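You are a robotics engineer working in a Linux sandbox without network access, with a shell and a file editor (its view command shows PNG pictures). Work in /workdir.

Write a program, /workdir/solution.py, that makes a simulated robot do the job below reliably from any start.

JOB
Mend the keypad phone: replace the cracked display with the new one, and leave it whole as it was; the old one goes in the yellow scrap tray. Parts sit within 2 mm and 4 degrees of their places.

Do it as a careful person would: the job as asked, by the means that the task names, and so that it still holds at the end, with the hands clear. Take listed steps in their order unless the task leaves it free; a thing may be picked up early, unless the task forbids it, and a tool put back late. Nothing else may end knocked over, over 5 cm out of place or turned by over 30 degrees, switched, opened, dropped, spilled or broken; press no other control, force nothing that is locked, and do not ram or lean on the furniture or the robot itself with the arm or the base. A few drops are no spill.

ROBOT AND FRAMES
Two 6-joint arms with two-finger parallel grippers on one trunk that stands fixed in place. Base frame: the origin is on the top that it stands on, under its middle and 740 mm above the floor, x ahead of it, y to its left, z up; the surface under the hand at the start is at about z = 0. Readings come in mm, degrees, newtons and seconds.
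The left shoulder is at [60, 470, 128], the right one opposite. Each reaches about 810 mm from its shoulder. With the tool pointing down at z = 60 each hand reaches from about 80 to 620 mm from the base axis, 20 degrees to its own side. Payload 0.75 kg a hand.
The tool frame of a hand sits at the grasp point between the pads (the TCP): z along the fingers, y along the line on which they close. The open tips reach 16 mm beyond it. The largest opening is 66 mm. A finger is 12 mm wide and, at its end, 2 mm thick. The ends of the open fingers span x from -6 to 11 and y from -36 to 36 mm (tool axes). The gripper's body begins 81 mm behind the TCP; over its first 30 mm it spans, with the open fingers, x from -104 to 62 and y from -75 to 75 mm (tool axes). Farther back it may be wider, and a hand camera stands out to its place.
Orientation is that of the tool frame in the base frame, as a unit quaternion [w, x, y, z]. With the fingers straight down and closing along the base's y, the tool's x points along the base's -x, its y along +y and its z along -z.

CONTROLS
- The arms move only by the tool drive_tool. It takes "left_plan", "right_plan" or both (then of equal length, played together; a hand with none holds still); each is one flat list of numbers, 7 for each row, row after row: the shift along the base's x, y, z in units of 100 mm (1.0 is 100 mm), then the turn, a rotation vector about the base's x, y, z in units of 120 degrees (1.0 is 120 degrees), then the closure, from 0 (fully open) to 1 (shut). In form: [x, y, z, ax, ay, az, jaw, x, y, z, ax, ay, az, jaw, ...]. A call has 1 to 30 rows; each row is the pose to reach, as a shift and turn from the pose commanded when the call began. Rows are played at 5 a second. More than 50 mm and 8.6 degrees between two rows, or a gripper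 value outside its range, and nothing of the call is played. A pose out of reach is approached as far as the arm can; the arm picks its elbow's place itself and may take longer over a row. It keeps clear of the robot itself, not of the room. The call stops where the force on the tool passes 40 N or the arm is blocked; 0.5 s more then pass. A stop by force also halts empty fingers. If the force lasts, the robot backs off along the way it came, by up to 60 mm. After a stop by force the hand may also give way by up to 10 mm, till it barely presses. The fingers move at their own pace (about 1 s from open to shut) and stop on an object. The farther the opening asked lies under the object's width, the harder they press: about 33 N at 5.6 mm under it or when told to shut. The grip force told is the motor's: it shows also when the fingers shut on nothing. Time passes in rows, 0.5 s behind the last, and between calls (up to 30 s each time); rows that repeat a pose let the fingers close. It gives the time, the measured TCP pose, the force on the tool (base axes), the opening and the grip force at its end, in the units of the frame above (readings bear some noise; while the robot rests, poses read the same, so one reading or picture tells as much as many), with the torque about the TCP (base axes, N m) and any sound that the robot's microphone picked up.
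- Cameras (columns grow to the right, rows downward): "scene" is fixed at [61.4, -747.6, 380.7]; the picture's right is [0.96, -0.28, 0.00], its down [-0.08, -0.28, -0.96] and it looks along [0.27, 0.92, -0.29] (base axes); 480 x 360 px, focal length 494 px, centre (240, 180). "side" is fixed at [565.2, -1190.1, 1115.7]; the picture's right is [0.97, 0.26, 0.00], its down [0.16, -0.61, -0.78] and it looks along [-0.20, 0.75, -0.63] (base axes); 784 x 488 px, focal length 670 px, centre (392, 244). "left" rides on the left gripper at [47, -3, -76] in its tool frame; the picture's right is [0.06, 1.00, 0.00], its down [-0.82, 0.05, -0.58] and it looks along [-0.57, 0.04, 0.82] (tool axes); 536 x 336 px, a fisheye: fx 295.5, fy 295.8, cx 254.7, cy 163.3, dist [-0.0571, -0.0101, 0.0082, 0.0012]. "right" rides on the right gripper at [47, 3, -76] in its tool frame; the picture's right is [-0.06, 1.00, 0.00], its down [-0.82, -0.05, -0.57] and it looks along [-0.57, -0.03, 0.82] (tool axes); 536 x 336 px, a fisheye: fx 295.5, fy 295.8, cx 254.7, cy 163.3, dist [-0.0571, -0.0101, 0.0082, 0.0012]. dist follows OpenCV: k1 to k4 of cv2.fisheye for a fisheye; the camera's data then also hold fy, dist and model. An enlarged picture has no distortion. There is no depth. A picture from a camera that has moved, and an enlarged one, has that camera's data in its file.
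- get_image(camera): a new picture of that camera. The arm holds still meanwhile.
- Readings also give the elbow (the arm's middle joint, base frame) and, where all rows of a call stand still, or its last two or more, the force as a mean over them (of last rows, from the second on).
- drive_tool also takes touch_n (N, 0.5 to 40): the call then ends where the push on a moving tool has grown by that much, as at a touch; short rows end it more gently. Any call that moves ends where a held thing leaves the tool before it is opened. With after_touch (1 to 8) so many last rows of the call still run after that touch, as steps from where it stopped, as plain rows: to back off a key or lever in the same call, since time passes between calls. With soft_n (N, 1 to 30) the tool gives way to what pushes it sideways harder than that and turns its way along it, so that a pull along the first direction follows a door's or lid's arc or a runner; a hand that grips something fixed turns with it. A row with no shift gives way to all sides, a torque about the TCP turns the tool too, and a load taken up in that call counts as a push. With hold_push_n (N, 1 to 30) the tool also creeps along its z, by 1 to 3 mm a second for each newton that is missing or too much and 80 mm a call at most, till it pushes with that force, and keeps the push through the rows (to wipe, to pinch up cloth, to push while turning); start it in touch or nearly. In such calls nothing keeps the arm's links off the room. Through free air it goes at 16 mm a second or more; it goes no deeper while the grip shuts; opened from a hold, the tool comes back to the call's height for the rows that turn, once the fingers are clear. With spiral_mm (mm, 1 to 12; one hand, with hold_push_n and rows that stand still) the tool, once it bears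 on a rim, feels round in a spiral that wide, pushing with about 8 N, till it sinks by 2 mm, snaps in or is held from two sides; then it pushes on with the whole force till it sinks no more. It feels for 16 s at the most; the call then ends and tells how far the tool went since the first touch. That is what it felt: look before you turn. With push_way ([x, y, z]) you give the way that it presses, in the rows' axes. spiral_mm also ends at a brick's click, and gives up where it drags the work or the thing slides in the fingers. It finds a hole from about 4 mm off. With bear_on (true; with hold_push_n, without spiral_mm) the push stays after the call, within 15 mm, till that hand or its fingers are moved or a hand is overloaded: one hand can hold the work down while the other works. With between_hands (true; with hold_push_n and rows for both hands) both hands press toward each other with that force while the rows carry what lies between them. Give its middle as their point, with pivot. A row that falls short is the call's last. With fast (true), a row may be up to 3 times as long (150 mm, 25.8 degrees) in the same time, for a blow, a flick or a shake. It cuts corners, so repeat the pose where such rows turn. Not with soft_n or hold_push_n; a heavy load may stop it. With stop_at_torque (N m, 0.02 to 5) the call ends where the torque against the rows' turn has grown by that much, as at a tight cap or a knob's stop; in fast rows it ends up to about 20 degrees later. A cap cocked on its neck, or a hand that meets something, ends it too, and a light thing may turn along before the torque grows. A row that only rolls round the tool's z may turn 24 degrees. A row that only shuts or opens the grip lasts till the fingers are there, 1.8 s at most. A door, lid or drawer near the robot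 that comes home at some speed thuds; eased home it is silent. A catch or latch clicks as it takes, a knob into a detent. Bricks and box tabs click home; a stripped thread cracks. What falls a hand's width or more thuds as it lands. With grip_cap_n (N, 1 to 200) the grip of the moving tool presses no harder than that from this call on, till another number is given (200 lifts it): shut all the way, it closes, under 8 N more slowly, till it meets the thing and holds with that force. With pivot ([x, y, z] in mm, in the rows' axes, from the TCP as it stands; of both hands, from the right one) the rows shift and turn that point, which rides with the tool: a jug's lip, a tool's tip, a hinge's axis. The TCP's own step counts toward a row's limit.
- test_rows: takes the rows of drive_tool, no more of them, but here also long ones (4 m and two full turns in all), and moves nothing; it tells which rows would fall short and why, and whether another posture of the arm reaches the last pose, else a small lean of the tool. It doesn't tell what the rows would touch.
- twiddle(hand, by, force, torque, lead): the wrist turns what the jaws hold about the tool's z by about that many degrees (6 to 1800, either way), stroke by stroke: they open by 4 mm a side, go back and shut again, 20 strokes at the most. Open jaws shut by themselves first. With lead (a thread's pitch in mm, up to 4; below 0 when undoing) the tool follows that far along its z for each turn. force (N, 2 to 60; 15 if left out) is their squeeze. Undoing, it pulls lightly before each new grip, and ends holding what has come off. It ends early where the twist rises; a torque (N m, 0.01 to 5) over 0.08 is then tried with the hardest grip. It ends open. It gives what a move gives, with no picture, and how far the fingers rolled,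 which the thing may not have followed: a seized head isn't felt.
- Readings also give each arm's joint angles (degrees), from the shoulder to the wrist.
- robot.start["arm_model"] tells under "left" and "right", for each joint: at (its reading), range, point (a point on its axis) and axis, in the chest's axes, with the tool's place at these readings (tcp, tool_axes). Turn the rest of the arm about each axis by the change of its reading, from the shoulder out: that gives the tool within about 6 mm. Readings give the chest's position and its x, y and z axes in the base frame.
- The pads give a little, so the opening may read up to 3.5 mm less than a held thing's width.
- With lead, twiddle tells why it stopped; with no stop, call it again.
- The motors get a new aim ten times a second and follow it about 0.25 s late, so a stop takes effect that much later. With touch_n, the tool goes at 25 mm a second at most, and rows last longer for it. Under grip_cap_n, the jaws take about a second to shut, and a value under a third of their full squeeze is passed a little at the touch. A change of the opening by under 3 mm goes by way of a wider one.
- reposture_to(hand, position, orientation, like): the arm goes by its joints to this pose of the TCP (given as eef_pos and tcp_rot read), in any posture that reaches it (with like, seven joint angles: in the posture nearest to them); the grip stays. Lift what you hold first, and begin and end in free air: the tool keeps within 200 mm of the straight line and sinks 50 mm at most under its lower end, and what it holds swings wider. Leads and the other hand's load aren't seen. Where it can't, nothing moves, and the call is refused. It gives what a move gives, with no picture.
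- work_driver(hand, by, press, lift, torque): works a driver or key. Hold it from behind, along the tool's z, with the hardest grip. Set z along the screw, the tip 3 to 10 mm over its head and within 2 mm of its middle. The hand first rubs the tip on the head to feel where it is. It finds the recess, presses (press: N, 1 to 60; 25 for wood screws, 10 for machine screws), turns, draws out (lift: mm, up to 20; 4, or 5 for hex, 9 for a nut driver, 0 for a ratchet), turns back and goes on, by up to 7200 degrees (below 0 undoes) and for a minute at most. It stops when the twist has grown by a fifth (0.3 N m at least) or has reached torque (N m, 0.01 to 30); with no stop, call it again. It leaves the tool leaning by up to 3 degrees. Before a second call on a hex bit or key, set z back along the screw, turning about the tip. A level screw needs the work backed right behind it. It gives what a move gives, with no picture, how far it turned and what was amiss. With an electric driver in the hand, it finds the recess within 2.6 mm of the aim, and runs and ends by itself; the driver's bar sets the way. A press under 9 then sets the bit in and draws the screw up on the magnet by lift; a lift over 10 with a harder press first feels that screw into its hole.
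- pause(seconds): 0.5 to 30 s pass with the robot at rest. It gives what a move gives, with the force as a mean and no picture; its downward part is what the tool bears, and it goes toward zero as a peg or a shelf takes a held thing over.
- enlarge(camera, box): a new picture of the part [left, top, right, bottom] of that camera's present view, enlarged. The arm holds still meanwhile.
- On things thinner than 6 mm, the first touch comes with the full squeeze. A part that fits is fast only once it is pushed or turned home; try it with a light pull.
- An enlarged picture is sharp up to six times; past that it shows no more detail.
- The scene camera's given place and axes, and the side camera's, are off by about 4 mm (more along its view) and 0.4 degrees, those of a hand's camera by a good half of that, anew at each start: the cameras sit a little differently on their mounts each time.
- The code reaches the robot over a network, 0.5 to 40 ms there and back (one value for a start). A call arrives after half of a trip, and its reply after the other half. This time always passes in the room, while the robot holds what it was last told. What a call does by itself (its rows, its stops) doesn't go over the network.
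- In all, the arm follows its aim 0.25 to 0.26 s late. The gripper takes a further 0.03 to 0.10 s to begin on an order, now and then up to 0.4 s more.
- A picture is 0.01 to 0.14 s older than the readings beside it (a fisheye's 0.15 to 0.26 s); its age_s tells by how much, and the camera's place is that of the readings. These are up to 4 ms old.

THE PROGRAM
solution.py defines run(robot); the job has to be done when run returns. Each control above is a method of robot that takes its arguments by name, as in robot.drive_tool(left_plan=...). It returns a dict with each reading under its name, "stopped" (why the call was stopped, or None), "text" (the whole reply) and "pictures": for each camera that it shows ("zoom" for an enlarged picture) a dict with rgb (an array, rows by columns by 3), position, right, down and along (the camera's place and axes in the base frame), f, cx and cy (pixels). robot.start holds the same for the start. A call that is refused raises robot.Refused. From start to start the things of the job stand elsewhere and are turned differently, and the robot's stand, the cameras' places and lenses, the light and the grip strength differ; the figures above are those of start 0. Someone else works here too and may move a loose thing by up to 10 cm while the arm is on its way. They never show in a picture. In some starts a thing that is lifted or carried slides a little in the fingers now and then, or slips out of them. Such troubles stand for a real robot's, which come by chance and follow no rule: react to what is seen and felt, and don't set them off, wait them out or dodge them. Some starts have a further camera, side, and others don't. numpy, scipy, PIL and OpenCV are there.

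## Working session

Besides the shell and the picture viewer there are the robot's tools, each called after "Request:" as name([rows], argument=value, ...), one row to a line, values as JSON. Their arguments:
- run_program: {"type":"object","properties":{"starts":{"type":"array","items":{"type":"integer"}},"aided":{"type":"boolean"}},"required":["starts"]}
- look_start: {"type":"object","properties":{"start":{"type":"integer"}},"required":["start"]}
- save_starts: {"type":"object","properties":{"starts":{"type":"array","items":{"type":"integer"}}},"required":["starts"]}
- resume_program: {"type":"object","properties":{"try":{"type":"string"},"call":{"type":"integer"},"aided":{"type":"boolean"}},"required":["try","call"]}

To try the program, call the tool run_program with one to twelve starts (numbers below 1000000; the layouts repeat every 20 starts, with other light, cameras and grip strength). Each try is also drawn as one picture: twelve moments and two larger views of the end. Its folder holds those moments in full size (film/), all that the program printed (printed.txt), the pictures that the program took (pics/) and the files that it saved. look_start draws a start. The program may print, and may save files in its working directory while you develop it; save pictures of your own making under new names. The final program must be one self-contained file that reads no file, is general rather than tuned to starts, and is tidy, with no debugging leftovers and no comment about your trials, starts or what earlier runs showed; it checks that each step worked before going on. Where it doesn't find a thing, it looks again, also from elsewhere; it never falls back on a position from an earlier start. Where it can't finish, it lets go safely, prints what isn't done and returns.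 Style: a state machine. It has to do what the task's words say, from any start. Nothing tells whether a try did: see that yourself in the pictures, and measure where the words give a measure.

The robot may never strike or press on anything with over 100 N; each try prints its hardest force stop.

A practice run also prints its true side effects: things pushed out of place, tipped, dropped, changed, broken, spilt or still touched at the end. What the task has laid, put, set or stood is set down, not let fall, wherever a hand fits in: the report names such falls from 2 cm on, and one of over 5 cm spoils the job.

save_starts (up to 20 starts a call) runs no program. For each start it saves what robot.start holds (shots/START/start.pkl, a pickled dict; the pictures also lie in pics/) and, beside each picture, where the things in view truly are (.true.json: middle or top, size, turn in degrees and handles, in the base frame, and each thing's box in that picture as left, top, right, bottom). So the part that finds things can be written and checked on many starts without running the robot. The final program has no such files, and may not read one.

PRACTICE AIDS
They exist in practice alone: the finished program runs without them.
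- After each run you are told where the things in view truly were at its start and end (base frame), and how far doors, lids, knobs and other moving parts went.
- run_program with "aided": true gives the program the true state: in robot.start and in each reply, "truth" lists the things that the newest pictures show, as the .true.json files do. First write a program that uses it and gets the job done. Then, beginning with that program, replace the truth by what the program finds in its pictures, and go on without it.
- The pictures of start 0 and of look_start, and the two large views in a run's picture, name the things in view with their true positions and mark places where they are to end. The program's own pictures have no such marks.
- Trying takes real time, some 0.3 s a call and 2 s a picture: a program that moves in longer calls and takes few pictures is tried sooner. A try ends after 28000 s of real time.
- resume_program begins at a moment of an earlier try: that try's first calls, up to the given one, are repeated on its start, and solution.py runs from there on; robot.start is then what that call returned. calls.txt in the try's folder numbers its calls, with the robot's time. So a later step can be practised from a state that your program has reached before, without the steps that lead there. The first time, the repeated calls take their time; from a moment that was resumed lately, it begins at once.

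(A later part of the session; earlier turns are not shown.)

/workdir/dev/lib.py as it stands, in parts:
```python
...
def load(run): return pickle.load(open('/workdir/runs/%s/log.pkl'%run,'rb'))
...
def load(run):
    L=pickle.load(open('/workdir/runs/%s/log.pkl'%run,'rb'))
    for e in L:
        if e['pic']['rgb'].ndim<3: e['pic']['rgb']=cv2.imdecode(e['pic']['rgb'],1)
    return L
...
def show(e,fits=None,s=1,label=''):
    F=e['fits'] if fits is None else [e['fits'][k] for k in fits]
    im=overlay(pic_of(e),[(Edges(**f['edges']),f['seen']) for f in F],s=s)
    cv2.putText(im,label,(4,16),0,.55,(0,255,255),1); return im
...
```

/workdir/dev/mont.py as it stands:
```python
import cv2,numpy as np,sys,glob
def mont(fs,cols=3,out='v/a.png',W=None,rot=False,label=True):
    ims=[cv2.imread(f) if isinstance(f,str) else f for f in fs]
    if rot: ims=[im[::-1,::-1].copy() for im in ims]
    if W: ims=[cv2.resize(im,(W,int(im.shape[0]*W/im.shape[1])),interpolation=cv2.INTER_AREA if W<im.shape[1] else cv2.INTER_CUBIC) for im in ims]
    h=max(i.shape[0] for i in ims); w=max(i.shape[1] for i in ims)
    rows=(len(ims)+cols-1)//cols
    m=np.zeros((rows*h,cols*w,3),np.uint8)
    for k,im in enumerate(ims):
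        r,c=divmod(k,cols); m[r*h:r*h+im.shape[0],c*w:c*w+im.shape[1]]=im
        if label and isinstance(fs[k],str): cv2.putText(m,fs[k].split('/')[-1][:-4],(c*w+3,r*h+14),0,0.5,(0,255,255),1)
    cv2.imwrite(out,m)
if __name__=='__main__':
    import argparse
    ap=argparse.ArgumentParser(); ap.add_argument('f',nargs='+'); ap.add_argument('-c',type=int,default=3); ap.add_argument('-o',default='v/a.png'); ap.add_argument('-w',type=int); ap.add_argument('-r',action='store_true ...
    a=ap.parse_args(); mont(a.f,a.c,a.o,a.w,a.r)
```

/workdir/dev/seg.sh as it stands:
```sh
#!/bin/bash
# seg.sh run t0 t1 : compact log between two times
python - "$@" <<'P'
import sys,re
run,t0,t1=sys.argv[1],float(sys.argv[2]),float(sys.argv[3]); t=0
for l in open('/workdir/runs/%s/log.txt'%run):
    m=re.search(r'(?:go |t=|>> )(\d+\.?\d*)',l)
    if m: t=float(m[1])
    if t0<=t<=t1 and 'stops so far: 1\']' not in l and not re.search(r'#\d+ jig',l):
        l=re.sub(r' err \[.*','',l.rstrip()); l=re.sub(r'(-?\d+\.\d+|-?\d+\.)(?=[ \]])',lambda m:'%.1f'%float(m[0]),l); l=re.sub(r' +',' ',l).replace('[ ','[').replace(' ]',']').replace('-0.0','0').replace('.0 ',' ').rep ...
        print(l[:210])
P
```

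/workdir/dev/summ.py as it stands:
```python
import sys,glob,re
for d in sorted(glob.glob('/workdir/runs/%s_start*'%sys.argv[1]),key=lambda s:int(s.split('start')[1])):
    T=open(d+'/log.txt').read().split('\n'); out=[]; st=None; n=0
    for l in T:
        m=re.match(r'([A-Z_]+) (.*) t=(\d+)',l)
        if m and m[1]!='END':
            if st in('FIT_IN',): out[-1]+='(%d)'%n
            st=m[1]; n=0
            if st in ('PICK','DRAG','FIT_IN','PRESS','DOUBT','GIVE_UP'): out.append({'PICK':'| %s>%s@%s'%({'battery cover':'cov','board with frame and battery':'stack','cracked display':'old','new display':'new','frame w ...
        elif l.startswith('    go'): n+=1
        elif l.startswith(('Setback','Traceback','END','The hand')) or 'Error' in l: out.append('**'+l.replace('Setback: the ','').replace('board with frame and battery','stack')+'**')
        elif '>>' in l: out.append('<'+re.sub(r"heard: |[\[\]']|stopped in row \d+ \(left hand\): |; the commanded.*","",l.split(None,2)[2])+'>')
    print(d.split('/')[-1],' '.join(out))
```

Request:
run_program(starts=[11,12,13,15,16,18,22,23], aided=true)

```text
start 11: the program ran to its end; ended at 492 s after 284 calls; force stops 0; side effects: none; picture: runs/031_start11/film.png
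truly, at the start (base frame, mm): new display middle [233.0, 170.0, 14.0], turned -90.0 degrees; front shell middle [263.0, -20.0, 24.0], turned -90.0 degrees; battery cover middle [263.0, -20.0, 29.0], turned -90.0 degrees; yellow scrap tray top [368.0, 195.0, 4.0], turned 90.0 degrees; scrap tray middle [368.0, 195.0, 12.0], turned -90.0 degrees; leaflet middle [553.0, -67.0, 133.0], turned -85.0 degrees; wide camera middle [335.0, -435.0, 15.0], turned -90.0 degrees; loudspeaker middle [279.0, -435.0, 15.0], turned -90.0 degrees; card reader middle [391.0, -435.0, 15.0], turned -90.0 degrees; headphone socket middle [223.0, -435.0, 16.0], turned -90.0 degrees
truly, at the end (base frame, mm): new display middle [263.0, 6.0, 24.0], turned -90.0 degrees; front shell middle [263.0, -20.0, 24.0], turned -90.0 degrees; battery cover middle [263.0, -20.0, 29.0], turned -90.0 degrees; cracked display middle [368.0, 193.0, 6.0], turned -90.0 degrees; yellow scrap tray top [368.0, 195.0, 4.0], turned 90.0 degrees; scrap tray middle [368.0, 195.0, 12.0], turned -90.0 degrees; wide camera middle [335.0, -435.0, 15.0], turned -90.0 degrees; loudspeaker middle [279.0, -435.0, 15.0], turned -90.0 degrees; card reader middle [391.0, -435.0, 15.0], turned -90.0 degrees; headphone socket middle [223.0, -435.0, 16.0], turned -90.0 degrees; zoom camera middle [335.0, -493.0, 15.0], turned -90.0 degrees; vibration motor middle [279.0, -493.0, 15.0], turned -90.0 degrees; camera bezel middle [391.0, -493.0, 15.0], turned -90.0 degrees; small parts board middle [316.0, -493.0, 7.0], turned -90.0 degrees; earpiece middle [223.0, -493.0, 15.0], turned -90.0 degrees; leaflet middle [553.0, -67.0, 133.0], turned -85.0 degrees
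END t=492 steps left 0, pictures 74

start 12: the program ran to its end; ended at 1111 s after 563 calls; force stops 0; side effects: none; picture: runs/031_start12/film.png
truly, at the start (base frame, mm): new display middle [233.0, 170.0, 14.0], turned -90.0 degrees; front shell middle [263.0, -20.0, 24.0], turned -90.0 degrees; battery cover middle [263.0, -20.0, 29.0], turned -90.0 degrees; yellow scrap tray top [368.0, 195.0, 4.0], turned 90.0 degrees; scrap tray middle [368.0, 195.0, 12.0], turned -90.0 degrees; leaflet middle [561.0, 31.0, 133.0], turned -89.0 degrees; wide camera middle [335.0, -435.0, 15.0], turned -90.0 degrees; loudspeaker middle [279.0, -435.0, 15.0], turned -90.0 degrees; card reader middle [391.0, -435.0, 15.0], turned -90.0 degrees; headphone socket middle [223.0, -435.0, 16.0], turned -90.0 degrees; zoom camera middle [335.0, -493.0, 15.0], turned -90.0 degrees; vibration motor middle [279.0, -493.0, 15.0], turned -90.0 degrees; camera bezel middle [391.0, -493.0, 15.0], turned -90.0 degrees; small parts board middle [316.0, -493.0, 7.0], turned -90.0 degrees; earpiece middle [223.0, -493.0, 15.0], turned -90.0 degrees
truly, at the end (base frame, mm): new display middle [263.0, 6.0, 24.0], turned -90.0 degrees; keypad middle [263.0, -45.0, 24.0], turned -90.0 degrees; circuit board middle [203.0, -20.0, 17.0], turned 0.0 degrees; block battery middle [156.0, -18.0, 11.0], turned 0.0 degrees; front shell middle [263.0, -20.0, 24.0], turned -90.0 degrees; battery frame middle [155.0, -18.0, 10.0], turned 0.0 degrees; battery cover middle [158.0, 49.0, 7.0], turned 0.0 degrees; cracked display middle [369.0, 193.0, 6.0], turned -90.0 degrees; yellow scrap tray top [369.0, 195.0, 4.0], turned 90.0 degrees; wide camera middle [335.0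, -435.0, 15.0], turned -90.0 degrees; loudspeaker middle [279.0, -435.0, 15.0], turned -90.0 degrees; card reader middle [391.0, -435.0, 15.0], turned -90.0 degrees; headphone socket middle [223.0, -435.0, 16.0], turned -90.0 degrees; zoom camera middle [335.0, -493.0, 15.0], turned -90.0 degrees; vibration motor middle [279.0, -493.0, 15.0], turned -90.0 degrees; scrap tray middle [369.0, 195.0, 12.0], turned -90.0 degrees
Not done: the circuit board is not fitted.
Not done: the battery frame is not fitted.
Not done: the battery is not fitted.
Not done: the battery cover is not fitted.
END t=1111 steps left 4, pictures 166

start 13: the program ran to its end; ended at 913 s after 401 calls; force stops 0; side effects: none; picture: runs/031_start13/film.png
truly, at the start (base frame, mm): new display middle [234.0, 171.0, 14.0], turned -94.0 degrees; front shell middle [263.0, -20.0, 24.0], turned -90.0 degrees; battery cover middle [263.0, -20.0, 29.0], turned -90.0 degrees; yellow scrap tray top [368.0, 195.0, 4.0], turned 90.0 degrees; leaflet middle [584.0, -55.0, 133.0], turned -85.0 degrees; scrap tray middle [368.0, 195.0, 12.0], turned -90.0 degrees; wide camera middle [335.0, -435.0, 15.0], turned -90.0 degrees; loudspeaker middle [279.0, -435.0, 15.0], turned -90.0 degrees; card reader middle [391.0, -435.0, 15.0], turned -90.0 degrees; headphone socket middle [223.0, -435.0, 16.0], turned -90.0 degrees; zoom camera middle [335.0, -493.0, 15.0], turned -90.0 degrees; camera bezel middle [391.0, -493.0, 15.0], turned -90.0 degrees; vibration motor middle [279.0, -493.0, 15.0], turned -90.0 degrees; small parts board middle [316.0, -493.0, 7.0], turned -90.0 degrees
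truly, at the end (base frame, mm): new display middle [263.0, 6.0, 24.0], turned -90.0 degrees; keypad middle [263.0, -45.0, 24.0], turned -90.0 degrees; circuit board middle [264.0, -19.0, 32.0], turned -86.0 degrees; block battery middle [157.0, -80.0, 3.0], turned 0.0 degrees; front shell middle [263.0, -20.0, 24.0], turned -90.0 degrees; battery frame middle [265.0, -37.0, 32.0], turned -86.0 degrees; battery cover middle [158.0, 48.0, 7.0], turned 0.0 degrees; cracked display middle [367.0, 194.0, 6.0], turned -90.0 degrees; yellow scrap tray top [368.0, 195.0, 4.0], turned 90.0 degrees; wide camera middle [335.0, -435.0, 15.0], turned -90.0 degrees; scrap tray middle [368.0, 195.0, 12.0], turned -90.0 degrees; loudspeaker middle [279.0, -435.0, 15.0], turned -90.0 degrees; card reader middle [391.0, -435.0, 15.0], turned -90.0 degrees; headphone socket middle [223.0, -435.0, 16.0], turned -90.0 degrees; zoom camera middle [335.0, -493.0, 15.0], turned -90.0 degrees; vibration motor middle [279.0, -493.0, 15.0], turned -90.0 degrees
Not done: the circuit board is not fitted.
Not done: the battery frame is not fitted.
Not done: the battery is not fitted.
Not done: the battery cover is not fitted.
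END t=913 steps left 4, pictures 113

start 15: the program ran to its end; ended at 457 s after 267 calls; force stops 0; side effects: none; picture: runs/031_start15/film.png
truly, at the start (base frame, mm): new display middle [233.0, 170.0, 14.0], turned -90.0 degrees; front shell middle [263.0, -20.0, 24.0], turned -90.0 degrees; battery cover middle [263.0, -20.0, 29.0], turned -90.0 degrees; yellow scrap tray top [338.0, 136.0, 4.0], turned -13.0 degrees; scrap tray middle [338.0, 136.0, 12.0], turned 167.0 degrees; leaflet middle [566.0, -107.0, 133.0], turned -91.0 degrees; wide camera middle [335.0, -435.0, 15.0], turned -90.0 degrees; loudspeaker middle [279.0, -435.0, 15.0], turned -90.0 degrees; card reader middle [391.0, -435.0, 15.0], turned -90.0 degrees; headphone socket middle [223.0, -435.0, 16.0], turned -90.0 degrees; zoom camera middle [335.0, -493.0, 15.0], turned -90.0 degrees; vibration motor middle [279.0, -493.0, 15.0], turned -90.0 degrees; camera bezel middle [391.0, -493.0, 15.0], turned -90.0 degrees; small parts board middle [316.0, -493.0, 7.0], turned -90.0 degrees
truly, at the end (base frame, mm): new display middle [263.0, 6.0, 24.0], turned -90.0 degrees; front shell middle [263.0, -20.0, 24.0], turned -90.0 degrees; battery cover middle [263.0, -20.0, 29.0], turned -90.0 degrees; cracked display middle [339.0, 135.0, 6.0], turned -90.0 degrees; yellow scrap tray top [338.0, 136.0, 4.0], turned -13.0 degrees; scrap tray middle [338.0, 136.0, 12.0], turned 167.0 degrees; wide camera middle [335.0, -435.0, 15.0], turned -90.0 degrees; loudspeaker middle [279.0, -435.0, 15.0], turned -90.0 degrees; card reader middle [391.0, -435.0, 15.0], turned -90.0 degrees; headphone socket middle [223.0, -435.0, 16.0], turned -90.0 degrees; zoom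 camera middle [335.0, -493.0, 15.0], turned -90.0 degrees; vibration motor middle [279.0, -493.0, 15.0], turned -90.0 degrees; camera bezel middle [391.0, -493.0, 15.0], turned -90.0 degrees; small parts board middle [316.0, -493.0, 7.0], turned -90.0 degrees; earpiece middle [223.0, -493.0, 15.0], turned -90.0 degrees; chip shield middle [335.0, -551.0, 15.0], turned -90.0 degrees
END t=457 steps left 0, pictures 72

start 16: the program ran to its end; ended at 460 s after 265 calls; force stops 0; side effects: none; picture: runs/031_start16/film.png
truly, at the start (base frame, mm): new display middle [183.0, 170.0, 14.0], turned -90.0 degrees; front shell middle [213.0, -20.0, 24.0], turned -90.0 degrees; battery cover middle [213.0, -20.0, 29.0], turned -90.0 degrees; yellow scrap tray top [318.0, 195.0, 4.0], turned 90.0 degrees; leaflet middle [513.0, 64.0, 133.0], turned -88.0 degrees; scrap tray middle [318.0, 195.0, 12.0], turned -90.0 degrees; card reader middle [341.0, -435.0, 15.0], turned -90.0 degrees; wide camera middle [285.0, -435.0, 15.0], turned -90.0 degrees; loudspeaker middle [229.0, -435.0, 15.0], turned -90.0 degrees
truly, at the end (base frame, mm): new display middle [213.0, 6.0, 24.0], turned -90.0 degrees; front shell middle [213.0, -20.0, 24.0], turned -90.0 degrees; battery cover middle [213.0, -20.0, 29.0], turned -90.0 degrees; cracked display middle [318.0, 195.0, 6.0], turned -90.0 degrees; yellow scrap tray top [318.0, 195.0, 4.0], turned 90.0 degrees; scrap tray middle [318.0, 195.0, 12.0], turned -90.0 degrees; leaflet middle [513.0, 64.0, 133.0], turned -88.0 degrees; card reader middle [341.0, -435.0, 15.0], turned -90.0 degrees; wide camera middle [285.0, -435.0, 15.0], turned -90.0 degrees; loudspeaker middle [229.0, -435.0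, 15.0], turned -90.0 degrees; camera bezel middle [341.0, -493.0, 15.0], turned -90.0 degrees; zoom camera middle [285.0, -493.0, 15.0], turned -90.0 degrees; headphone socket middle [173.0, -435.0, 16.0], turned -90.0 degrees; vibration motor middle [229.0, -493.0, 15.0], turned -90.0 degrees; small parts board middle [266.0, -493.0, 7.0], turned -90.0 degrees; earpiece middle [173.0, -493.0, 15.0], turned -90.0 degrees
END t=460 steps left 0, pictures 71

start 18: the program ran to its end; ended at 1370 s after 737 calls; force stops 1, the hardest at 45 N; side effects: none; picture: runs/031_start18/film.png
truly, at the start (base frame, mm): new display middle [283.0, 270.0, 14.0], turned -90.0 degrees; front shell middle [313.0, 80.0, 24.0], turned -90.0 degrees; battery cover middle [313.0, 80.0, 29.0], turned -90.0 degrees; yellow scrap tray top [418.0, 295.0, 4.0], turned 90.0 degrees; scrap tray middle [418.0, 295.0, 12.0], turned -90.0 degrees; leaflet middle [608.0, 107.0, 133.0], turned -85.0 degrees; headphone socket middle [273.0, -335.0, 16.0], turned -90.0 degrees; loudspeaker middle [329.0, -335.0, 15.0], turned -90.0 degrees; wide camera middle [385.0, -335.0, 15.0], turned -90.0 degrees; card reader middle [441.0, -335.0, 15.0], turned -90.0 degrees; earpiece middle [273.0, -393.0, 15.0], turned -90.0 degrees; vibration motor middle [329.0, -393.0, 15.0], turned -90.0 degrees; zoom camera middle [385.0, -393.0, 15.0], turned -90.0 degrees; small parts board middle [366.0, -393.0, 7.0], turned -90.0 degrees
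truly, at the end (base frame, mm): new display middle [313.0, 106.0, 24.0], turned -90.0 degrees; keypad middle [313.0, 55.0, 24.0], turned -90.0 degrees; circuit board middle [213.0, 37.0, 3.0], turned -90.0 degrees; block battery middle [175.0, 30.0, 4.0], turned 5.0 degrees; front shell middle [313.0, 80.0, 24.0], turned -90.0 degrees; battery frame middle [173.0, 30.0, 3.0], turned 5.0 degrees; battery cover middle [210.0, 149.0, 7.0], turned 1.0 degrees; cracked display middle [419.0, 294.0, 6.0], turned -90.0 degrees; yellow scrap tray top [418.0, 295.0, 4.0], turned 90.0 degrees; loudspeaker middle [329.0, -335.0, 15.0], turned -90.0 degrees; headphone socket middle [273.0, -335.0, 16.0], turned -90.0 degrees; vibration motor middle [329.0, -393.0, 15.0], turned -90.0 degrees; wide camera middle [385.0, -335.0, 15.0], turned -90.0 degrees; earpiece middle [273.0, -393.0, 15.0], turned -90.0 degrees; zoom camera middle [385.0, -393.0, 15.0], turned -90.0 degrees; small parts board middle [366.0, -393.0, 7.0], turned -90.0 degrees
Not done: the circuit board is not fitted.
Not done: the frame with battery is not fitted.
Not done: the battery cover is not fitted.
END t=1370 steps left 3, pictures 204

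start 22: the program ran to its end; ended at 881 s after 426 calls; force stops 0; side effects: none; picture: runs/031_start22/film.png
truly, at the start (base frame, mm): new display middle [283.0, 270.0, 14.0], turned -90.0 degrees; battery cover middle [313.0, 80.0, 29.0], turned -90.0 degrees; yellow scrap tray top [418.0, 295.0, 4.0], turned 90.0 degrees; chip shield middle [385.0, -451.0, 15.0], turned -90.0 degrees; port board middle [329.0, -451.0, 15.0], turned -90.0 degrees; speaker cover middle [453.0, -451.0, 9.0], turned -90.0 degrees; zoom camera middle [385.0, -393.0, 15.0], turned -90.0 degrees; camera bezel middle [441.0, -393.0, 15.0], turned -90.0 degrees; vibration motor middle [329.0, -393.0, 15.0], turned -90.0 degrees; small parts board middle [366.0, -393.0, 7.0], turned -90.0 degrees; selfie camera middle [273.0, -451.0, 15.0], turned -90.0 degrees; wide camera middle [385.0, -335.0, 15.0], turned -90.0 degrees; earpiece middle [273.0, -393.0, 15.0], turned -90.0 degrees; card reader middle [441.0, -335.0, 15.0], turned -90.0 degrees; loudspeaker middle [329.0, -335.0, 15.0], turned -90.0 degrees; headphone socket middle [273.0, -335.0, 16.0], turned -90.0 degrees
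truly, at the end (base frame, mm): new display middle [313.0, 106.0, 24.0], turned -90.0 degrees; keypad middle [313.0, 55.0, 24.0], turned -90.0 degrees; circuit board middle [97.0, -122.0, 3.0], turned 9.0 degrees; block battery middle [116.0, -119.0, 5.0], turned 9.0 degrees; front shell middle [313.0, 80.0, 24.0], turned -90.0 degrees; battery frame middle [114.0, -119.0, 3.0], turned 9.0 degrees; battery cover middle [210.0, 148.0, 7.0], turned 0.0 degrees; yellow scrap tray top [420.0, 295.0, 4.0], turned 90.0 degrees; loudspeaker middle [329.0, -335.0, 15.0], turned -90.0 degrees; headphone socket middle [273.0, -335.0, 16.0], turned -90.0 degrees; wide camera middle [385.0, -335.0, 15.0], turned -90.0 degrees; vibration motor middle [329.0, -393.0, 15.0], turned -90.0 degrees; earpiece middle [273.0, -393.0, 15.0], turned -90.0 degrees; zoom camera middle [385.0, -393.0, 15.0], turned -90.0 degrees; small parts board middle [366.0, -393.0, 7.0], turned -90.0 degrees; card reader middle [441.0, -335.0, 15.0], turned -90.0 degrees
Not done: the board with frame and battery is not fitted.
Not done: the battery cover is not fitted.
END t=881 steps left 2, pictures 68

start 23: the program ran to its end; ended at 954 s after 523 calls; force stops 1, the hardest at 41 N; side effects: none; picture: runs/031_start23/film.png
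truly, at the start (base frame, mm): new display middle [233.0, 270.0, 14.0], turned -90.0 degrees; front shell middle [263.0, 80.0, 24.0], turned -90.0 degrees; battery cover middle [263.0, 80.0, 29.0], turned -90.0 degrees; yellow scrap tray top [368.0, 295.0, 4.0], turned 90.0 degrees; speaker cover middle [403.0, -451.0, 9.0], turned -90.0 degrees; chip shield middle [335.0, -451.0, 15.0], turned -90.0 degrees; camera bezel middle [391.0, -393.0, 15.0], turned -90.0 degrees; zoom camera middle [335.0, -393.0, 15.0], turned -90.0 degrees; port board middle [279.0, -451.0, 15.0], turned -90.0 degrees; small parts board middle [316.0, -393.0, 7.0], turned -90.0 degrees; card reader middle [391.0, -335.0, 15.0], turned -90.0 degrees; vibration motor middle [279.0, -393.0, 15.0], turned -90.0 degrees; wide camera middle [335.0, -335.0, 15.0], turned -90.0 degrees; selfie camera middle [223.0, -451.0, 15.0], turned -90.0 degrees; loudspeaker middle [279.0, -335.0, 15.0], turned -90.0 degrees; earpiece middle [223.0, -393.0, 15.0], turned -90.0 degrees
truly, at the end (base frame, mm): new display middle [263.0, 106.0, 24.0], turned -90.0 degrees; front shell middle [263.0, 80.0, 24.0], turned -90.0 degrees; battery cover middle [263.0, 80.0, 29.0], turned -90.0 degrees; cracked display middle [369.0, 293.0, 6.0], turned -90.0 degrees; yellow scrap tray top [369.0, 295.0, 4.0], turned 90.0 degrees; scrap tray middle [369.0, 295.0, 12.0], turned -90.0 degrees; wide camera middle [335.0, -335.0, 15.0], turned -90.0 degrees; loudspeaker middle [279.0, -335.0, 15.0], turned -90.0 degrees; zoom camera middle [335.0, -393.0, 15.0], turned -90.0 degrees; card reader middle [391.0, -335.0, 15.0], turned -90.0 degrees; vibration motor middle [279.0, -393.0, 15.0], turned -90.0 degrees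; headphone socket middle [223.0, -335.0, 16.0], turned -90.0 degrees; camera bezel middle [391.0, -393.0, 15.0], turned -90.0 degrees; small parts board middle [316.0, -393.0, 7.0], turned -90.0 degrees; earpiece middle [223.0, -393.0, 15.0], turned -90.0 degrees; chip shield middle [335.0, -451.0, 15.0], turned -90.0 degrees
END t=954 steps left 0, pictures 129
```

```bash
cd /workdir && python dev/summ.py 031 | sed -e 's/ left the fingers\*\*/ lost**/g' | cut -c1-1700
```

```text
031_start11 | cov>a@43 <pop> | stack>a@91 <pop> <DROP row 4> **stack lost** | stack>a@132 | old>s@192 | new>h@240 fit_in <DROP row 6> **arm was stopped: dev drop**(2) | new>h@285 fit_in <DROP row 20> **new display lost**(2) | new>h@325 fit_in(5) | stack>h@360 fit_in <DROP row 10> **stack lost**(2) | stack>h@401 fit_in <snap>(4) | cov>h@441 fit_in <snap>(6) **END t=492 steps left 0, pictures 74**
031_start12 | cov>a@43 <pop> | stack>a@91 <pop> <DROP row 18> **stack lost** | stack>a@157 **stack came apart** | stack>a@210 **stack came apart** | stack>a@262 **stack came apart** | stack>a@315 **stack came apart** | stack>a@368 | old>s@424 | new>h@474 fit_in <DROP row 4> **new display lost**(2) | new>h@539 fit_in(5) | stack>h@586 fit_in <DROP row 4> **stack lost**(2) | pack>a@664 <DROP row 5> **frame with battery lost** | batt>a@730 **battery is no longer where it was** | batt>a@758 **battery is no longer where it was** drag | batt>a@839 **battery is no longer where it was** | batt>a@862 **battery is no longer where it was** drag **battery could not be measured** **battery could not be measured** **battery could not be measured** **battery could not be measured** **battery could not be measured** **battery could not be measured** **battery could not be measured** **battery could not be measured**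 **battery could not be measured** give_up **END t=1111 steps left 4, pictures 166**
031_start13 | cov>a@43 <pop> | stack>a@91 **fingers did not close on the stack** | stack>a@118 <pop> | old>s@174 | new>h@221 fit_in <DROP row 8> **new display lost**(2) | new>h@259 fit_in(5) | stack>h@303 fit_in <DROP row 2> **stack lost**(2) **battery could not be measured** **battery could not be measured** **battery could not be measured** **battery could not be measured** **battery could not be measured** | batt>a@475 **fingers did not close on the battery** | batt>a@507 **fingers did not close on the battery** drag | batt>a@583 **battery could not be measured** **battery could not be measured** **battery could not be measured** **battery could not be measured** **battery could not be measured** **battery frame could not be measured** **battery frame could not be measured** **circuit board could not be measured** | board>h@820 fit_in <DROP row 23> **circuit board lost**(2) **circuit board could not be measured** **circuit board could not be measured** give_up **END t=913 steps left 4, pictures 113**
031_start15 | cov>a@44 <pop> | stack>a@91 <pop> | old>s@156 | new>h@205 fit_in(5) | stack>h@242 fit_in <DROP row 11> **stack lost**(2) | stack>h@284 fit_in <DROP row 7> **stack lost**(2) | stack>h@323 fit_in <DROP row 3> **stack lost**(2) | stack>h@361 fit_in(4) <snap> | cov>h@400 fit_in <snap>(9) **END t=457 steps left 0, pictures 72**
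031_start16 | cov>a@43 <pop> <DROP row 4> **battery cover lost** | cov>a@85 | stack>a@135 <pop> | old>s@190 | new>h@246 fit_in(4) | stack>h@282 fit_in <DROP row 23> **stack lost**(2) | stack>h@324 fit_in <DROP row 0> **stack lost**(2) | stack>h@360 fit_in <snap>(5) | cov>h@407 fit_in(7) <snap> **END t=460 steps left 0, pictures 71**
031_start18 | cov>a@38 <pop> | stack>a@86 <pop> <DROP row 16> **stack lost** | pack>a@152 <DROP row 7> **frame with battery lost** | pack>a@196 | old>s@265 | new>h@313 fit_in <DROP row 5> **new display lost**(2) | new>h@346 fit_in <DROP row 1> **new display lost**(3) | new>h@380 **fingers did not get down beside the new display** | new>h@437 **fingers did not get down beside the new display** drag | new>h@532 **fingers did not get down beside the new display** | new>h@584 fit_in(5) | board>h@655 fit_in **Setback: a place is out of the arm's reach**(31) **Setback: a place is out of the arm's reach** | board>h@809 **circuit board is no longer where it was** | board>h@826 **circuit board is no longer where it was** | board>h@843 **circuit board is no longer where it was** | board>h@874 **circuit board is no longer where it was** | board>h@890 **circuit board is no longer where it was** | board>h@908 **circuit board is no longer where it was** | board>h@924 **circuit board is no longer where it was** | board>h@941 fit_in **circuit board did not go into its seat**(37) <the force on the tool passed its limit at 45 N (the readings are from after the stop)> **arm was stopped: stopped in row 7 (left hand): the force on the tool passed its limit at 45 N (the readings are from after the stop); the commanded pose is now the measured one** | board>h@1095 **fingers did not get down beside the circuit board** drag drag | board>h@1235 **fingers did not get down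 beside the circuit board** | board>h@1301 **fingers did not get down beside the circuit board** give_up **END t=1370 steps left 3, pictures 204**
031_start22 | cov>a@38 <pop> | stack>a@86 <pop> | old>s@143 | new>h@191 <the held thing left the tool> **new display lost** | new>h@218 fit_in <DROP row 4> **new display lost**(2) | new>h@278 fit_in <DROP row 5> **new display lost**(3) | new>h@316 fit_in(5) drag drag drag drag drag drag drag drag <"left hand out of reach, approached as far as the arm can: row 1 (row 1: the arm would meet the robots body; short by 5.0 mm and 0.0 degrees)"> drag drag drag drag drag drag **Setback: a place is out of the arm's reach** **Setback: a place is out of the arm's reach** **Setback: a place is out of the arm's reach** **Setback: a place is out of the arm's reach** **Setback: a place is out of the arm's reach** **Setback: a place is out of the arm's reach** **Setback: a place is out of the arm's reach** **Setback: a place is out of the arm's reach** **Setback: a place is out of the arm's reach** **Setback: a place is out of the arm's reach** **Setback: a place is out of the arm's reach** **Setback: a place is out of the arm's reach** **Setback: a place is out of the arm's reach** **Setback: a place is out of the arm's reach** **Setback: a place is out of the arm's reach** **Setback: a place is out of the arm's reach** **Setback: a place is out of the arm's reach** **Setback: a place is out of the arm's reach** give_up **END t=881 steps left 2, pictures 68**
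031_start23 | cov>a@37 <pop> | stack>a@85 <pop> <DROP row 20> **stack lost** | pack>a@143 <DROP row 10> **frame with battery lost** | pack>a@192 <DROP row 10> **frame with battery lost** | pack>a@234 | board>a@292 | old>s@352 <the held thing left the tool> **cracked display lost** drag | old>s@440 **fingers did not get down beside the cracked display** | old>s@493 **fingers did not get down beside the cracked display** drag drag drag | old>s@654 <the force on the tool passed its limit at 41 N (the readings are from after the stop)> | new>h@702 fit_in <DROP row 6> **new display lost**(2) | new>h@735 fit_in(5) | board>h@775 fit_in(5) **circuit board does not lie in its place** | board>h@820 fit_in(5) | pack>h@863 fit_in <snap>(4) | cov>h@904 fit_in(4) <snap> **END t=954 steps left 0, pictures 129**
```

```bash
cd /workdir && dev/seg.sh 031_start22 345 420 | grep -v 'n0 \|\* n' | cut -c1-170 | head -50; grep -n "err \[" runs/031_start22/log.txt | awk -F'err' '{print substr($1,1,60) $2}' | sed -n '1,200p' | grep -i "find_part\|pick" | cut -c1-130 | head -20
```

```text
 go 345.3 [-2.1 24.4 47.4] miss [-0.1 -0.1 -0.3 0.1 -0.1 -0.1] F [0.8 -1.1 -1.8] w 44.2
CHECK new display home t=345
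 go 348.4 [-1.5 24.7 58] miss [-0.2 0.1 -0.4 0.1 0.1 0] F [-0.6 -0.6 -2.5] w 66.0
 go 349.9 [0.1 29.9 58.5] miss [-0.3 0.3 -0.1 0.1 0.4 0] F [2.3 -3.8 -1.1] w 66.0
 #47 new displ n161 s1 at [0 25.9 22.1 0.1 -0.1 0.2]
 T: new display [313, 106, 24] y0 t0; circuit board [206, 79, 3] y90 t0; block battery [226, 79, 5] y90 t0; battery frame [224, 79, 3] y90 t0; battery cover [210, 148, 7]
FINISH new display home t=350
PLAN new display home t=350
FIND_GOAL board with frame and battery home t=350
FIND_PART board with frame and battery home t=351
 go 355.8 [-137.7 0.7 58] miss [1.7 1.1 -0.2 0.2 -0.1 -0.3] F [1.6 -2.9 -0.1] w 66.0
 #48 board wit n282 s0.9 at [-105.4 1.1 -2 -0.4 -1.6 89.9]
 whole board wit True
 T: new display [313, 106, 24] y0 t0; circuit board [206, 79, 3] y90 t0; block battery [226, 79, 5] y90 t0; battery frame [224, 79, 3] y90 t0; battery cover [210, 148, 7]
DRAG board with frame and battery home t=356
 go 363.4 [-100.6 1 58] miss [0 0.6 0.1 0.1 0.3 0.1] F [-1.9 2.6 0.8] w 0.0
 go 365.8 [-100.6 1 15.7] miss [-0.6 0.4 -0.3 0.2 0.2 0.4] F [0.2 0.2 1.2] w 0.0
 go 367.9 [-100.6 1 3.7] miss [0.2 -1 2.3 0.1 0 0] F [0.3 0.7 10] w 0.0
 go 369.6 [-100.6 1 0.7] miss [0.5 -1.5 5.3 -0.3 -0.1 0] F [-0.3 1.4 13.6] w 0.0
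 go 371.6 [-108.6 -3.1 0] miss [8 2.2 6.1 -0.2 -0.6 0.6] F [1 3.2 11.5] w 0.0
 go 373.9 [-116.6 -7.3 0] miss [4.7 -1.9 6 -0.7 -0.4 0.5] F [1.1 3.3 5.9] w 0.2
 go 376.1 [-124.6 -11.4 0] miss [8.6 1.1 5.9 -0.5 -0.8 0.9] F [2.2 3.5 9.1] w 0.2
 go 378.4 [-132.6 -15.5 -0.1] miss [6.8 -2 5.9 -0.7 -0.5 0.8] F [1.6 4.4 6.6] w 0.0
 go 380.8 [-140.6 -19.6 -0.2] miss [8.3 -0.1 6.1 -0.7 -0.6 0.8] F [3.1 1.9 10.3] w 0.0
 go 385.1 [-132.2 -20.9 58] miss [-0.5 0.1 0.2 0.1 0 0.1] F [0.1 1 -1.8] w 0.0
PLAN board with frame and battery home t=385
FIND_GOAL board with frame and battery home t=385
FIND_PART board with frame and battery home t=387
 go 389.1 [-169.2 -20 58] miss [1.2 -0.1 0.7 -0.1 -0.2 0.1] F [0.1 -3.9 -0.2] w 65.5
 #49 board wit n279 s0.9 at [-136.8 -19.4 -2 -0.4 -1.7 89]
 whole board wit True
 T: new display [313, 106, 24] y0 t0; circuit board [174, 58, 3] y89 t0; block battery [194, 58, 5] y89 t0; battery frame [192, 58, 3] y89 t0; battery cover [210, 148, 7]
DRAG board with frame and battery home t=389
 go 396.8 [-132 -19.6 58] miss [0.3 -0.1 0.1 0.1 0.3 -0.1] F [-1.4 2.5 -0.8] w 0.0
 go 399.1 [-132 -19.6 15.7] miss [0.2 -0.5 1.2 0 0.1 0.1] F [-0.2 0.1 1.4] w 0.0
 go 401.3 [-132 -19.6 3.7] miss [0.2 -0.9 2.2 0 0.1 0.1] F [0.6 -0.7 9.3] w 0.0
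 go 403 [-132 -19.6 0.7] miss [0.5 -1.4 5.2 -0.2 0 0.1] F [-0.9 1.9 12.1] w 0.0
 go 405 [-140 -23.7 -0.1] miss [6.5 -0.3 6 -0.7 -0.7 0.7] F [2.4 3.1 10.8] w 0.0
 go 407.3 [-148 -27.8 -0.1] miss [5.9 -1.2 6 -0.5 -0.6 0.7] F [1.7 4.3 8.5] w 0.0
 go 409.7 [-156 -31.9 -0.2] miss [6 -1.8 5.7 -0.5 -0.4 0.9] F [0.8 4.5 5.9] w 0.0
 go 412 [-164 -36 -0.4] miss [5.6 0 6 -0.5 -0.3 0.7] F [1.6 5 8.8] w 0.0
 go 414.3 [-172 -40.1 -0.4] miss [4.6 -2.2 6 -0.6 -0.3 0.6] F [1.7 4.5 6.5] w 0.0
 go 418.6 [-167 -42.8 58] miss [-0.2 0.1 0.8 0.1 0.1 -0.1] F [0.4 -0.9 -2] w 0.0
PLAN board with frame and battery home t=419
FIND_GOAL board with frame and battery home t=419
32:FIND_PART battery cover aside t=34  [ -1.94 -28.35   1.03  -0.34   0.19  -0.01]
37:PICK battery cover aside t=38  [ -2.2  -28.38   0.85   0.12  -0.03  -0.04]
64:FIND_PART board with frame and battery aside t=83  [ -1.24 -28.49   0.79   0.29   0.02  -0.  ]
70:PICK board with frame and battery aside t=86  [ -0.72 -28.22   0.62   0.14   0.01  -0.06]
118:FIND_PART cracked display scrap t=139  [ -0.63 -28.09   0.56   0.1    0.06   0.02]
123:PICK cracked display scrap t=143  [ -0.66 -28.12   0.72   0.08   0.02  -0.12]
149:FIND_PART new display home t=178  [ -0.29 -28.16  -0.19  -0.04   0.04  -0.07]
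179:PICK new display home t=191  [ -0.29 -28.16  -0.19  -0.04   0.04  -0.07]
220:FIND_PART new display home t=217  [ -0.29 -28.16  -0.19  -0.04   0.04  -0.07]
224:PICK new display home t=218  [ -0.29 -28.16  -0.19  -0.04   0.04  -0.07]
347:FIND_PART new display home t=277  [  0.11 -27.91  -2.27  -0.12  -0.12   0.02]
351:PICK new display home t=278  [  0.11 -27.91  -2.27  -0.12  -0.12   0.02]
402:FIND_PART new display home t=315  [  0.63 -28.42  -2.15   0.02   0.08  -0.04]
407:PICK new display home t=316  [  1.05 -27.91  -2.41  -0.02   0.09  -0.02]
438:FIND_PART board with frame and battery home t=351  [  0.96 -26.99  -2.62   0.1   -0.02   0.05]
456:FIND_PART board with frame and battery home t=387  [  0.96 -26.99  -2.62   0.1   -0.02   0.05]
474:FIND_PART board with frame and battery home t=421  [  0.96 -26.99  -2.62   0.1   -0.02   0.05]
492:FIND_PART board with frame and battery home t=453  [  0.96 -26.99  -2.62   0.1   -0.02   0.05]
510:FIND_PART board with frame and battery home t=487  [  0.96 -26.99  -2.62   0.1   -0.02   0.05]
527:FIND_PART board with frame and battery home t=519  [  0.96 -26.99  -2.62   0.1   -0.02   0.05]
```

```bash
cd /workdir && dev/seg.sh 031_start12 135 212 | grep -v 'n0 \|\* n' | cut -c1-210 | grep -v '^FIND\|^PLAN' | head -42;  dev/seg.sh 031_start12 690 790 | grep -v 'n0 \|\* n' | cut -c1-230 | grep -v '^FIND\|^PLAN\|^ go' | head -40
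```

```text
 go 136.5 [-73.6 -0.9 100] miss [0.9 0.2 -0.4 0.2 0.1 -0.4] F [-1.6 1.8 0.3] w 65.9
 #18 battery n122 s1 at [16.2 2.5 28.1 -0.5 0.3 90.7]
 #18 battery n122 s1 at [16.2 2.5 28.1 -0.5 0.3 90.7]
 #18 battery n122 s1 at [16.2 2.5 28.1 -0.5 0.3 90.7]
 #18 battery n122 s1 at [16.2 2.5 28.1 -0.5 0.3 90.7]
 #18 battery n63 s0.5 at [4.7 2 29.8 18.2 20.5 93]
 go 143.6 [8.2 2.4 65.1] miss [0.1 0.3 0.1 0 0 -0.3] F [-2.1 5.1 -0.3] w 65.9
 #19 battery n122 s1 at [16.1 2.5 27.9 -0.5 0.3 90.7]
 go 146 [-35.5 1.8 64.8] miss [0.3 1 -1.1 -0.1 -0.1 -0.1] F [2.5 -5.4 0.4] w 65.9
 #20 board wit n267 s0.9 at [-3.3 2.3 25.2 -0.5 0.1 90.5]
 whole board wit True
 T: new display [-30, 190, 14] y0 t0; circuit board [-4, 2, 29] y90 t0; block battery [16, 3, 31] y91 t1; battery frame [14, 3, 29] y91 t1; battery cover [-105, 69, 7] y90 t0; cracked display [0, 26, 24] y0 t0;
 go 151.8 [-45 135 190] miss [-0.7 1.5 1 0.3 0.3 0] F [0.4 -2.4 -0.2] w 65.9
 go 156.9 [-35.3 2 64.8] miss [-0.8 -0.5 0.6 0 -0.1 0.1] F [-1.4 4.4 0.1] w 65.9
 #22 board wit n265 s0.9 at [-3.9 2.1 25.8 -0.2 -0.6 91]
 whole board wit True
 T: new display [-30, 190, 14] y0 t0; circuit board [-4, 2, 29] y90 t0; block battery [16, 3, 31] y91 t1; battery frame [14, 3, 29] y91 t1; battery cover [-105, 69, 7] y90 t0; cracked display [0, 26, 24] y0 t0;
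PICK board with frame and battery aside t=157
 go 161.7 [8.1 2.3 58] miss [0.1 0 0 0.1 -0.1 -0.1] F [-2.2 4.2 -1.1] w 55.0
 go 163.6 [8.1 2.3 37] miss [-1.5 -0.2 -0.4 -0.1 0.2 -0.2] F [0.2 -1 0.9] w 55.0
 #23 board wit n208 s1 at [-3.5 2.3 25.2 -0.3 -0.2 90.6]
 go 166.4 [26.5 2.6 36.5] miss [-0.3 0.5 -0.6 0 -0.1 -0.3] F [-1.7 2.5 0] w 55.0
 #24 board wit n138 s1 at [-3.4 2.3 25.1 -1 0.3 90.7]
 go 168.9 [26.6 2.6 19.8] miss [0.2 -0.8 2.2 0 0 -0.3] F [0.4 0.1 7.7] w 54.7
 go 170.6 [26.6 2.6 16.8] miss [0.2 -0.9 5.1 -0.1 0 -0.2] F [1 -1.6 10.7] w 55.0
 go 174.5 [27.3 2.9 35.8] miss [0.1 0.7 -2.2 0.2 0.1 0] F [-0.3 -0.8 -2.8] w 39.7
 #25 board wit n125 s1 at [-3.4 3.1 36.8 -0.4 -0.6 91.2]
 whole board wit False
 go 176.2 [27.4 3.6 29.6] miss [-0.5 0.3 0.4 0 0.1 0] F [-0.1 0.6 0.5] w 39.7
 go 177.7 [27.4 3.6 25.6] miss [-0.5 0.6 -1.3 -0.1 0 0.1] F [0.8 -1.6 0.4] w 39.7
 go 179 [27.4 3.6 21.6] miss [0.5 -1.3 0.3 -0.3 -0.1 0] F [-0.4 -0.3 0] w 39.7
 go 180.6 [27.4 3.6 17.6] miss [0.5 -1.4 4.2 -0.5 -0.2 0] F [0.7 -2.7 9.9] w 39.7
 T: new display [-30, 190, 14] y0 t0; block battery [16, 4, 42] y91 t0; battery frame [14, 4, 41] y91 t0; battery cover [-105, 69, 7] y90 t0; cracked display [0, 26, 24] y0 t0; scrap tray [105, 215, 12] y0 t0
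Setback: the board with frame and battery came apart
RECOVER board with frame and battery aside t=183
 go 185.8 [27.8 2.1 58] miss [0.1 -0.7 -1.6 0.1 0.1 0.1] F [0.7 -2.7 -1.7] w 47.7
 go 189.7 [-28.9 2.6 100] miss [1.5 0 -0.6 -0.1 -0.2 -0.1] F [2.3 -6 1.1] w 65.8
 #26 battery n122 s1 at [16.9 2.1 27.9 -0.6 -0.9 91.3]
 #26 battery n122 s1 at [16.9 2.1 27.9 -0.7 -0.9 91.3]
 #26 battery n122 s1 at [16.9 2.1 27.9 -0.6 -0.9 91.3]
 #26 battery n122 s1 at [16.9 2.1 27.9 -0.7 -0.9 91.2]
 go 196.5 [8.9 1.9 64.9] miss [-0.8 0.2 0.6 0.2 0.1 -0.1] F [-2.4 4.4 -0.3] w 65.8
 #101 battery n77 s0.6 at [2.9 -27.8 22.5 33 8.6 172.5]
 #101 battery n93 s0.8 at [-0.4 -27.6 23.1 7 0.1 -179.7]
 #101 battery n78 s0.6 at [2.9 -27.8 22.5 33 8.6 172.5]
 #101 battery n54 s0.7 at [7.1 -22.1 20.9 -7.3 2.6 0.3]
 #101 battery n54 s0.6 at [2.2 -28.3 21.7 35.2 17.6 172.1]
 #101 battery n93 s0.8 at [-0.4 -27.6 23.1 7 0.1 -179.7]
 #101 battery n93 s0.8 at [-0.4 -27.6 23.1 7 0.1 -179.7]
 #102 battery n91 s0.8 at [0.3 -26.3 24.8 2.2 5.2 -179.4]
 #102 battery n90 s0.7 at [0.2 -26.2 24.9 2 5.5 -179.4]
 #103 frame wit n104 s0.7 at [0.2 -27.9 23.6 2.3 5.6 -179.4]
 #103 frame wit n104 s0.7 at [0.2 -27.9 23.6 2.3 5.6 -179.4]
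 whole frame wit False
 T: new display [0, 26, 24] y0 t0; circuit board [-60, 0, 17] y90 t16; block battery [-106, 2, 11] y90 t14; battery frame [-107, 2, 10] y90 t14; battery cover [-105, 69, 7] y90 t0; scrap tray [106, 215, 12] y0 
 #106 battery n93 s0.8 at [0.2 -26.1 25 2 5.5 -179.4]
 #106 battery n92 s0.8 at [0.2 -26.1 25 2 5.5 -179.4]
 T: new display [0, 26, 24] y0 t0; circuit board [-60, 0, 17] y90 t16; block battery [-106, 2, 11] y90 t14; battery frame [-107, 2, 10] y90 t14; battery cover [-105, 69, 7] y90 t0; scrap tray [106, 215, 12] y0 
PICK battery aside t=730
 #107 battery n85 s0.7 at [0.1 -26.6 24.3 2.8 5.8 -179.2]
 #107 battery n85 s0.7 at [0.1 -26.6 24.3 2.9 5.9 -179.2]
 T: new display [0, 26, 24] y0 t0; circuit board [-60, 0, 17] y90 t16; battery cover [-105, 69, 7] y90 t0; scrap tray [106, 215, 12] y0 t0
Setback: the battery is no longer where it was
RECOVER battery aside t=743
 #111 battery n93 s0.8 at [0.2 -26.1 25.1 2 5.8 -179.4]
 #111 battery n93 s0.8 at [0.2 -26.1 25.1 2 5.8 -179.4]
 T: new display [0, 26, 24] y0 t0; circuit board [-60, 0, 17] y90 t16; block battery [-106, 2, 11] y90 t14; battery frame [-107, 2, 10] y90 t14; battery cover [-105, 69, 7] y90 t0; scrap tray [106, 215, 12] y0 
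PICK battery aside t=758
 T: new display [0, 26, 24] y0 t0; circuit board [-60, 0, 17] y90 t16; battery cover [-105, 69, 7] y90 t0; scrap tray [106, 215, 12] y0 t0
Setback: the battery is no longer where it was
RECOVER battery aside t=767
 #115 battery n91 s0.8 at [0.2 -26.1 25.1 1.8 5.5 -179.4]
 #115 battery n91 s0.8 at [0.2 -26.1 25.1 1.8 5.5 -179.4]
 T: new display [0, 26, 24] y0 t0; circuit board [-60, 0, 17] y90 t16; block battery [-106, 2, 11] y90 t14; battery frame [-107, 2, 10] y90 t14; battery cover [-105, 69, 7] y90 t0; scrap tray [106, 215, 12] y0 
DRAG battery aside t=783
```

```bash
cd /workdir && cat >> dev/lib.py <<'E'
def best(e,name=None):
    F=[(f['found'],i) for i,f in enumerate(e['fits']) if f['name']!='jig' and (name is None or f['name']==name)]
    return [max(F)[1]] if F else []
def bsheet(items,cols=3,W=500):
    ims=[];C={}
    for run,i in items:
        L=C.setdefault(run,None) or load(run); C[run]=L; e=L[i]; b=best(e)
        ims.append(show(e,b,1,'%s #%d %s'%(run[4:],i,'%s n%d s%.2f'%(e['fits'][b[0]]['name'][:12],e['fits'][b[0]]['found'],e['fits'][b[0]]['share']) if b else '')))
    mont(ims,cols,W=W)
E
dev/seg.sh 031_start13 325 913 | grep -v 'n0 \|\* n' | grep -v '^FIND\|^PLAN\|^ go\|^RECOV' | sed -e 's/new display[^;]*; //' -e 's/; battery cover.*//' | uniq | awk '/^ #/{if($1==p)next; p=$1} {print}' | cut -c1-150 | head -70
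```

```text
 #46 battery n110 s0.9 at [-0.9 -27.6 23.4 5.9 1.4 -179.6]
 T: circuit board [-94, 0, 3] y89 t0; block battery [-74, 0, 5] y91 t0; battery frame [-76, 0, 3] y91 t0
Setback: the battery could not be measured
 #48 battery n110 s0.9 at [-0.9 -27.7 23.5 5.9 1.8 -179.4]
 T: circuit board [-94, 0, 3] y89 t0; block battery [-74, 0, 5] y91 t0; battery frame [-76, 0, 3] y91 t0
Setback: the battery could not be measured
 #50 battery n108 s0.9 at [-0.9 -27.6 23.6 5.7 2.3 -179.3]
 T: circuit board [-94, 0, 3] y89 t0; block battery [-74, 0, 5] y91 t0; battery frame [-76, 0, 3] y91 t0
Setback: the battery could not be measured
 #52 battery n107 s0.9 at [-1 -27.6 23.6 5.6 2.3 -179.3]
 T: circuit board [-94, 0, 3] y89 t0; block battery [-74, 0, 5] y91 t0; battery frame [-76, 0, 3] y91 t0
Setback: the battery could not be measured
 #54 battery n107 s0.9 at [-1 -27.6 23.7 5.4 2.3 -179.3]
 T: circuit board [-94, 0, 3] y89 t0; block battery [-74, 0, 5] y91 t0; battery frame [-76, 0, 3] y91 t0
Setback: the battery could not be measured
 #56 battery n104 s0.9 at [-1 -27.6 23.7 5.4 2.3 -179.3]
 #57 battery n55 s0.8 at [-2.1 -32.8 13.1 2.8 -0.3 179.8]
 #58 board wit n69 s0.2 at [-3.4 -50.2 8.9 2 -0.4 179]
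 #59 frame wit n61 s0.6 at [-0.8 -33.4 17.7 2.1 -24.5 177]
 whole frame wit False
 T: circuit board [-94, 0, 3] y89 t0; block battery [-74, 0, 5] y91 t0; battery frame [-76, 0, 3] y91 t0
 #62 battery n41 s0.9 at [0 -24.3 16 -41.4 -1.3 0.1]
 #63 battery n122 s1 at [-73.9 -0.1 2.1 0.2 0.9 90.8]
 #64 battery n122 s1 at [-73.7 0.5 0.9 -0.5 -0.8 90.7]
 T: circuit board [-94, 0, 3] y89 t0; block battery [-74, 0, 5] y91 t0; battery frame [-76, 0, 3] y91 t0
PICK battery aside t=475
 #65 battery n121 s1 at [-73.7 0.1 0.5 -0.5 -1 90.8]
 T: circuit board [-94, 0, 3] y89 t0; block battery [-74, 0, 5] y91 t0; battery frame [-76, 0, 3] y91 t0
Setback: the fingers did not close on the battery
 #67 battery n122 s1 at [-73.2 -1.3 0.9 -0.3 -0.9 91]
 T: circuit board [-94, -2, 3] y90 t0; block battery [-74, -2, 5] y91 t0; battery frame [-76, -2, 3] y91 t0
PICK battery aside t=507
 #68 battery n122 s1 at [-73.8 -1.6 0.7 -0.4 -1 90.9]
 T: circuit board [-94, -2, 3] y90 t0; block battery [-74, -2, 5] y91 t0; battery frame [-76, -2, 3] y91 t0
Setback: the fingers did not close on the battery
 #70 battery n122 s1 at [-73.2 -3.7 1.1 -0.6 -0.7 91.6]
 T: circuit board [-94, -4, 3] y90 t0; block battery [-73, -4, 5] y92 t0; battery frame [-75, -5, 3] y92 t0
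DRAG battery aside t=542
 #72 battery n122 s1 at [-117.2 -6.7 0.9 -0.2 -1 90]
 T: circuit board [-136, -6, 3] y88 t0; block battery [-117, -7, 5] y90 t0; battery frame [-119, -7, 3] y90 t0
PICK battery aside t=583
 #73 battery n118 s1 at [-117.7 -7.2 0.5 -0.4 -1.1 90]
 #74 battery n122 s1 at [-117.5 -7.1 1.1 -0.4 -1.1 90]
 #75 battery n92 s0.9 at [-117.2 -8 15.7 -0.6 -0.7 90.1]
 T: circuit board [-136, -6, 3] y88 t0; block battery [-117, -8, 20] y90 t0; battery frame [-119, -7, 3] y90 t0
LAY battery aside t=599
 #76 battery n87 s0.9 at [-105.2 -60.3 40.2 0.1 0 90]
CHECK battery aside t=614
 #78 battery n89 s0.7 at [-101 -57.6 -3.5 -30.1 -48.5 83.4]
 T: circuit board [-136, -6, 3] y88 t0; block battery [-106, -60, 3] y90 t0; battery frame [-119, -7, 3] y90 t0
Setback: the battery could not be measured
 #80 battery n89 s0.7 at [-101.3 -58 -3.4 -30.9 -47.1 83.5]
 T: circuit board [-136, -6, 3] y88 t0; block battery [-106, -60, 3] y90 t0; battery frame [-119, -7, 3] y90 t0
Setback: the battery could not be measured
 #82 battery n87 s0.7 at [-102.1 -58.1 -2.1 -31.4 -47.9 83.2]
 T: circuit board [-136, -6, 3] y88 t0; block battery [-106, -60, 3] y90 t0; battery frame [-119, -7, 3] y90 t0
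Setback: the battery could not be measured
 #84 battery n89 s0.7 at [-101.8 -57.9 -2.4 -31.4 -47.8 83.2]
 T: circuit board [-136, -6, 3] y88 t0; block battery [-106, -60, 3] y90 t0; battery frame [-119, -7, 3] y90 t0
Setback: the battery could not be measured
 #86 battery n86 s0.7 at [-101.6 -57.8 -2.5 -30.8 -46.9 83.5]
 T: circuit board [-136, -6, 3] y88 t0; block battery [-106, -60, 3] y90 t0; battery frame [-119, -7, 3] y90 t0
Setback: the battery could not be measured
 #88 battery n87 s0.7 at [-101 -58.1 -4.3 -30.1 -47.1 83.7]
 #89 battery n106 s0.9 at [-106 -59.5 -1.1 -0.5 -1.2 90.3]
 T: circuit board [-136, -6, 3] y88 t0; block battery [-106, -60, 3] y90 t0; battery frame [-119, -7, 3] y90 t0
 #90 battery f n101 s0.6 at [0.1 14 -7.6 -9.3 -36.1 -175]
 T: circuit board [-136, -6, 3] y88 t0; block battery [-106, -60, 3] y90 t0; battery frame [-119, -7, 3] y90 t0
Setback: the battery frame could not be measured
 #92 battery f n115 s0.7 at [-8.9 -47.5 -15.1 -1.4 11.9 178.8]
```

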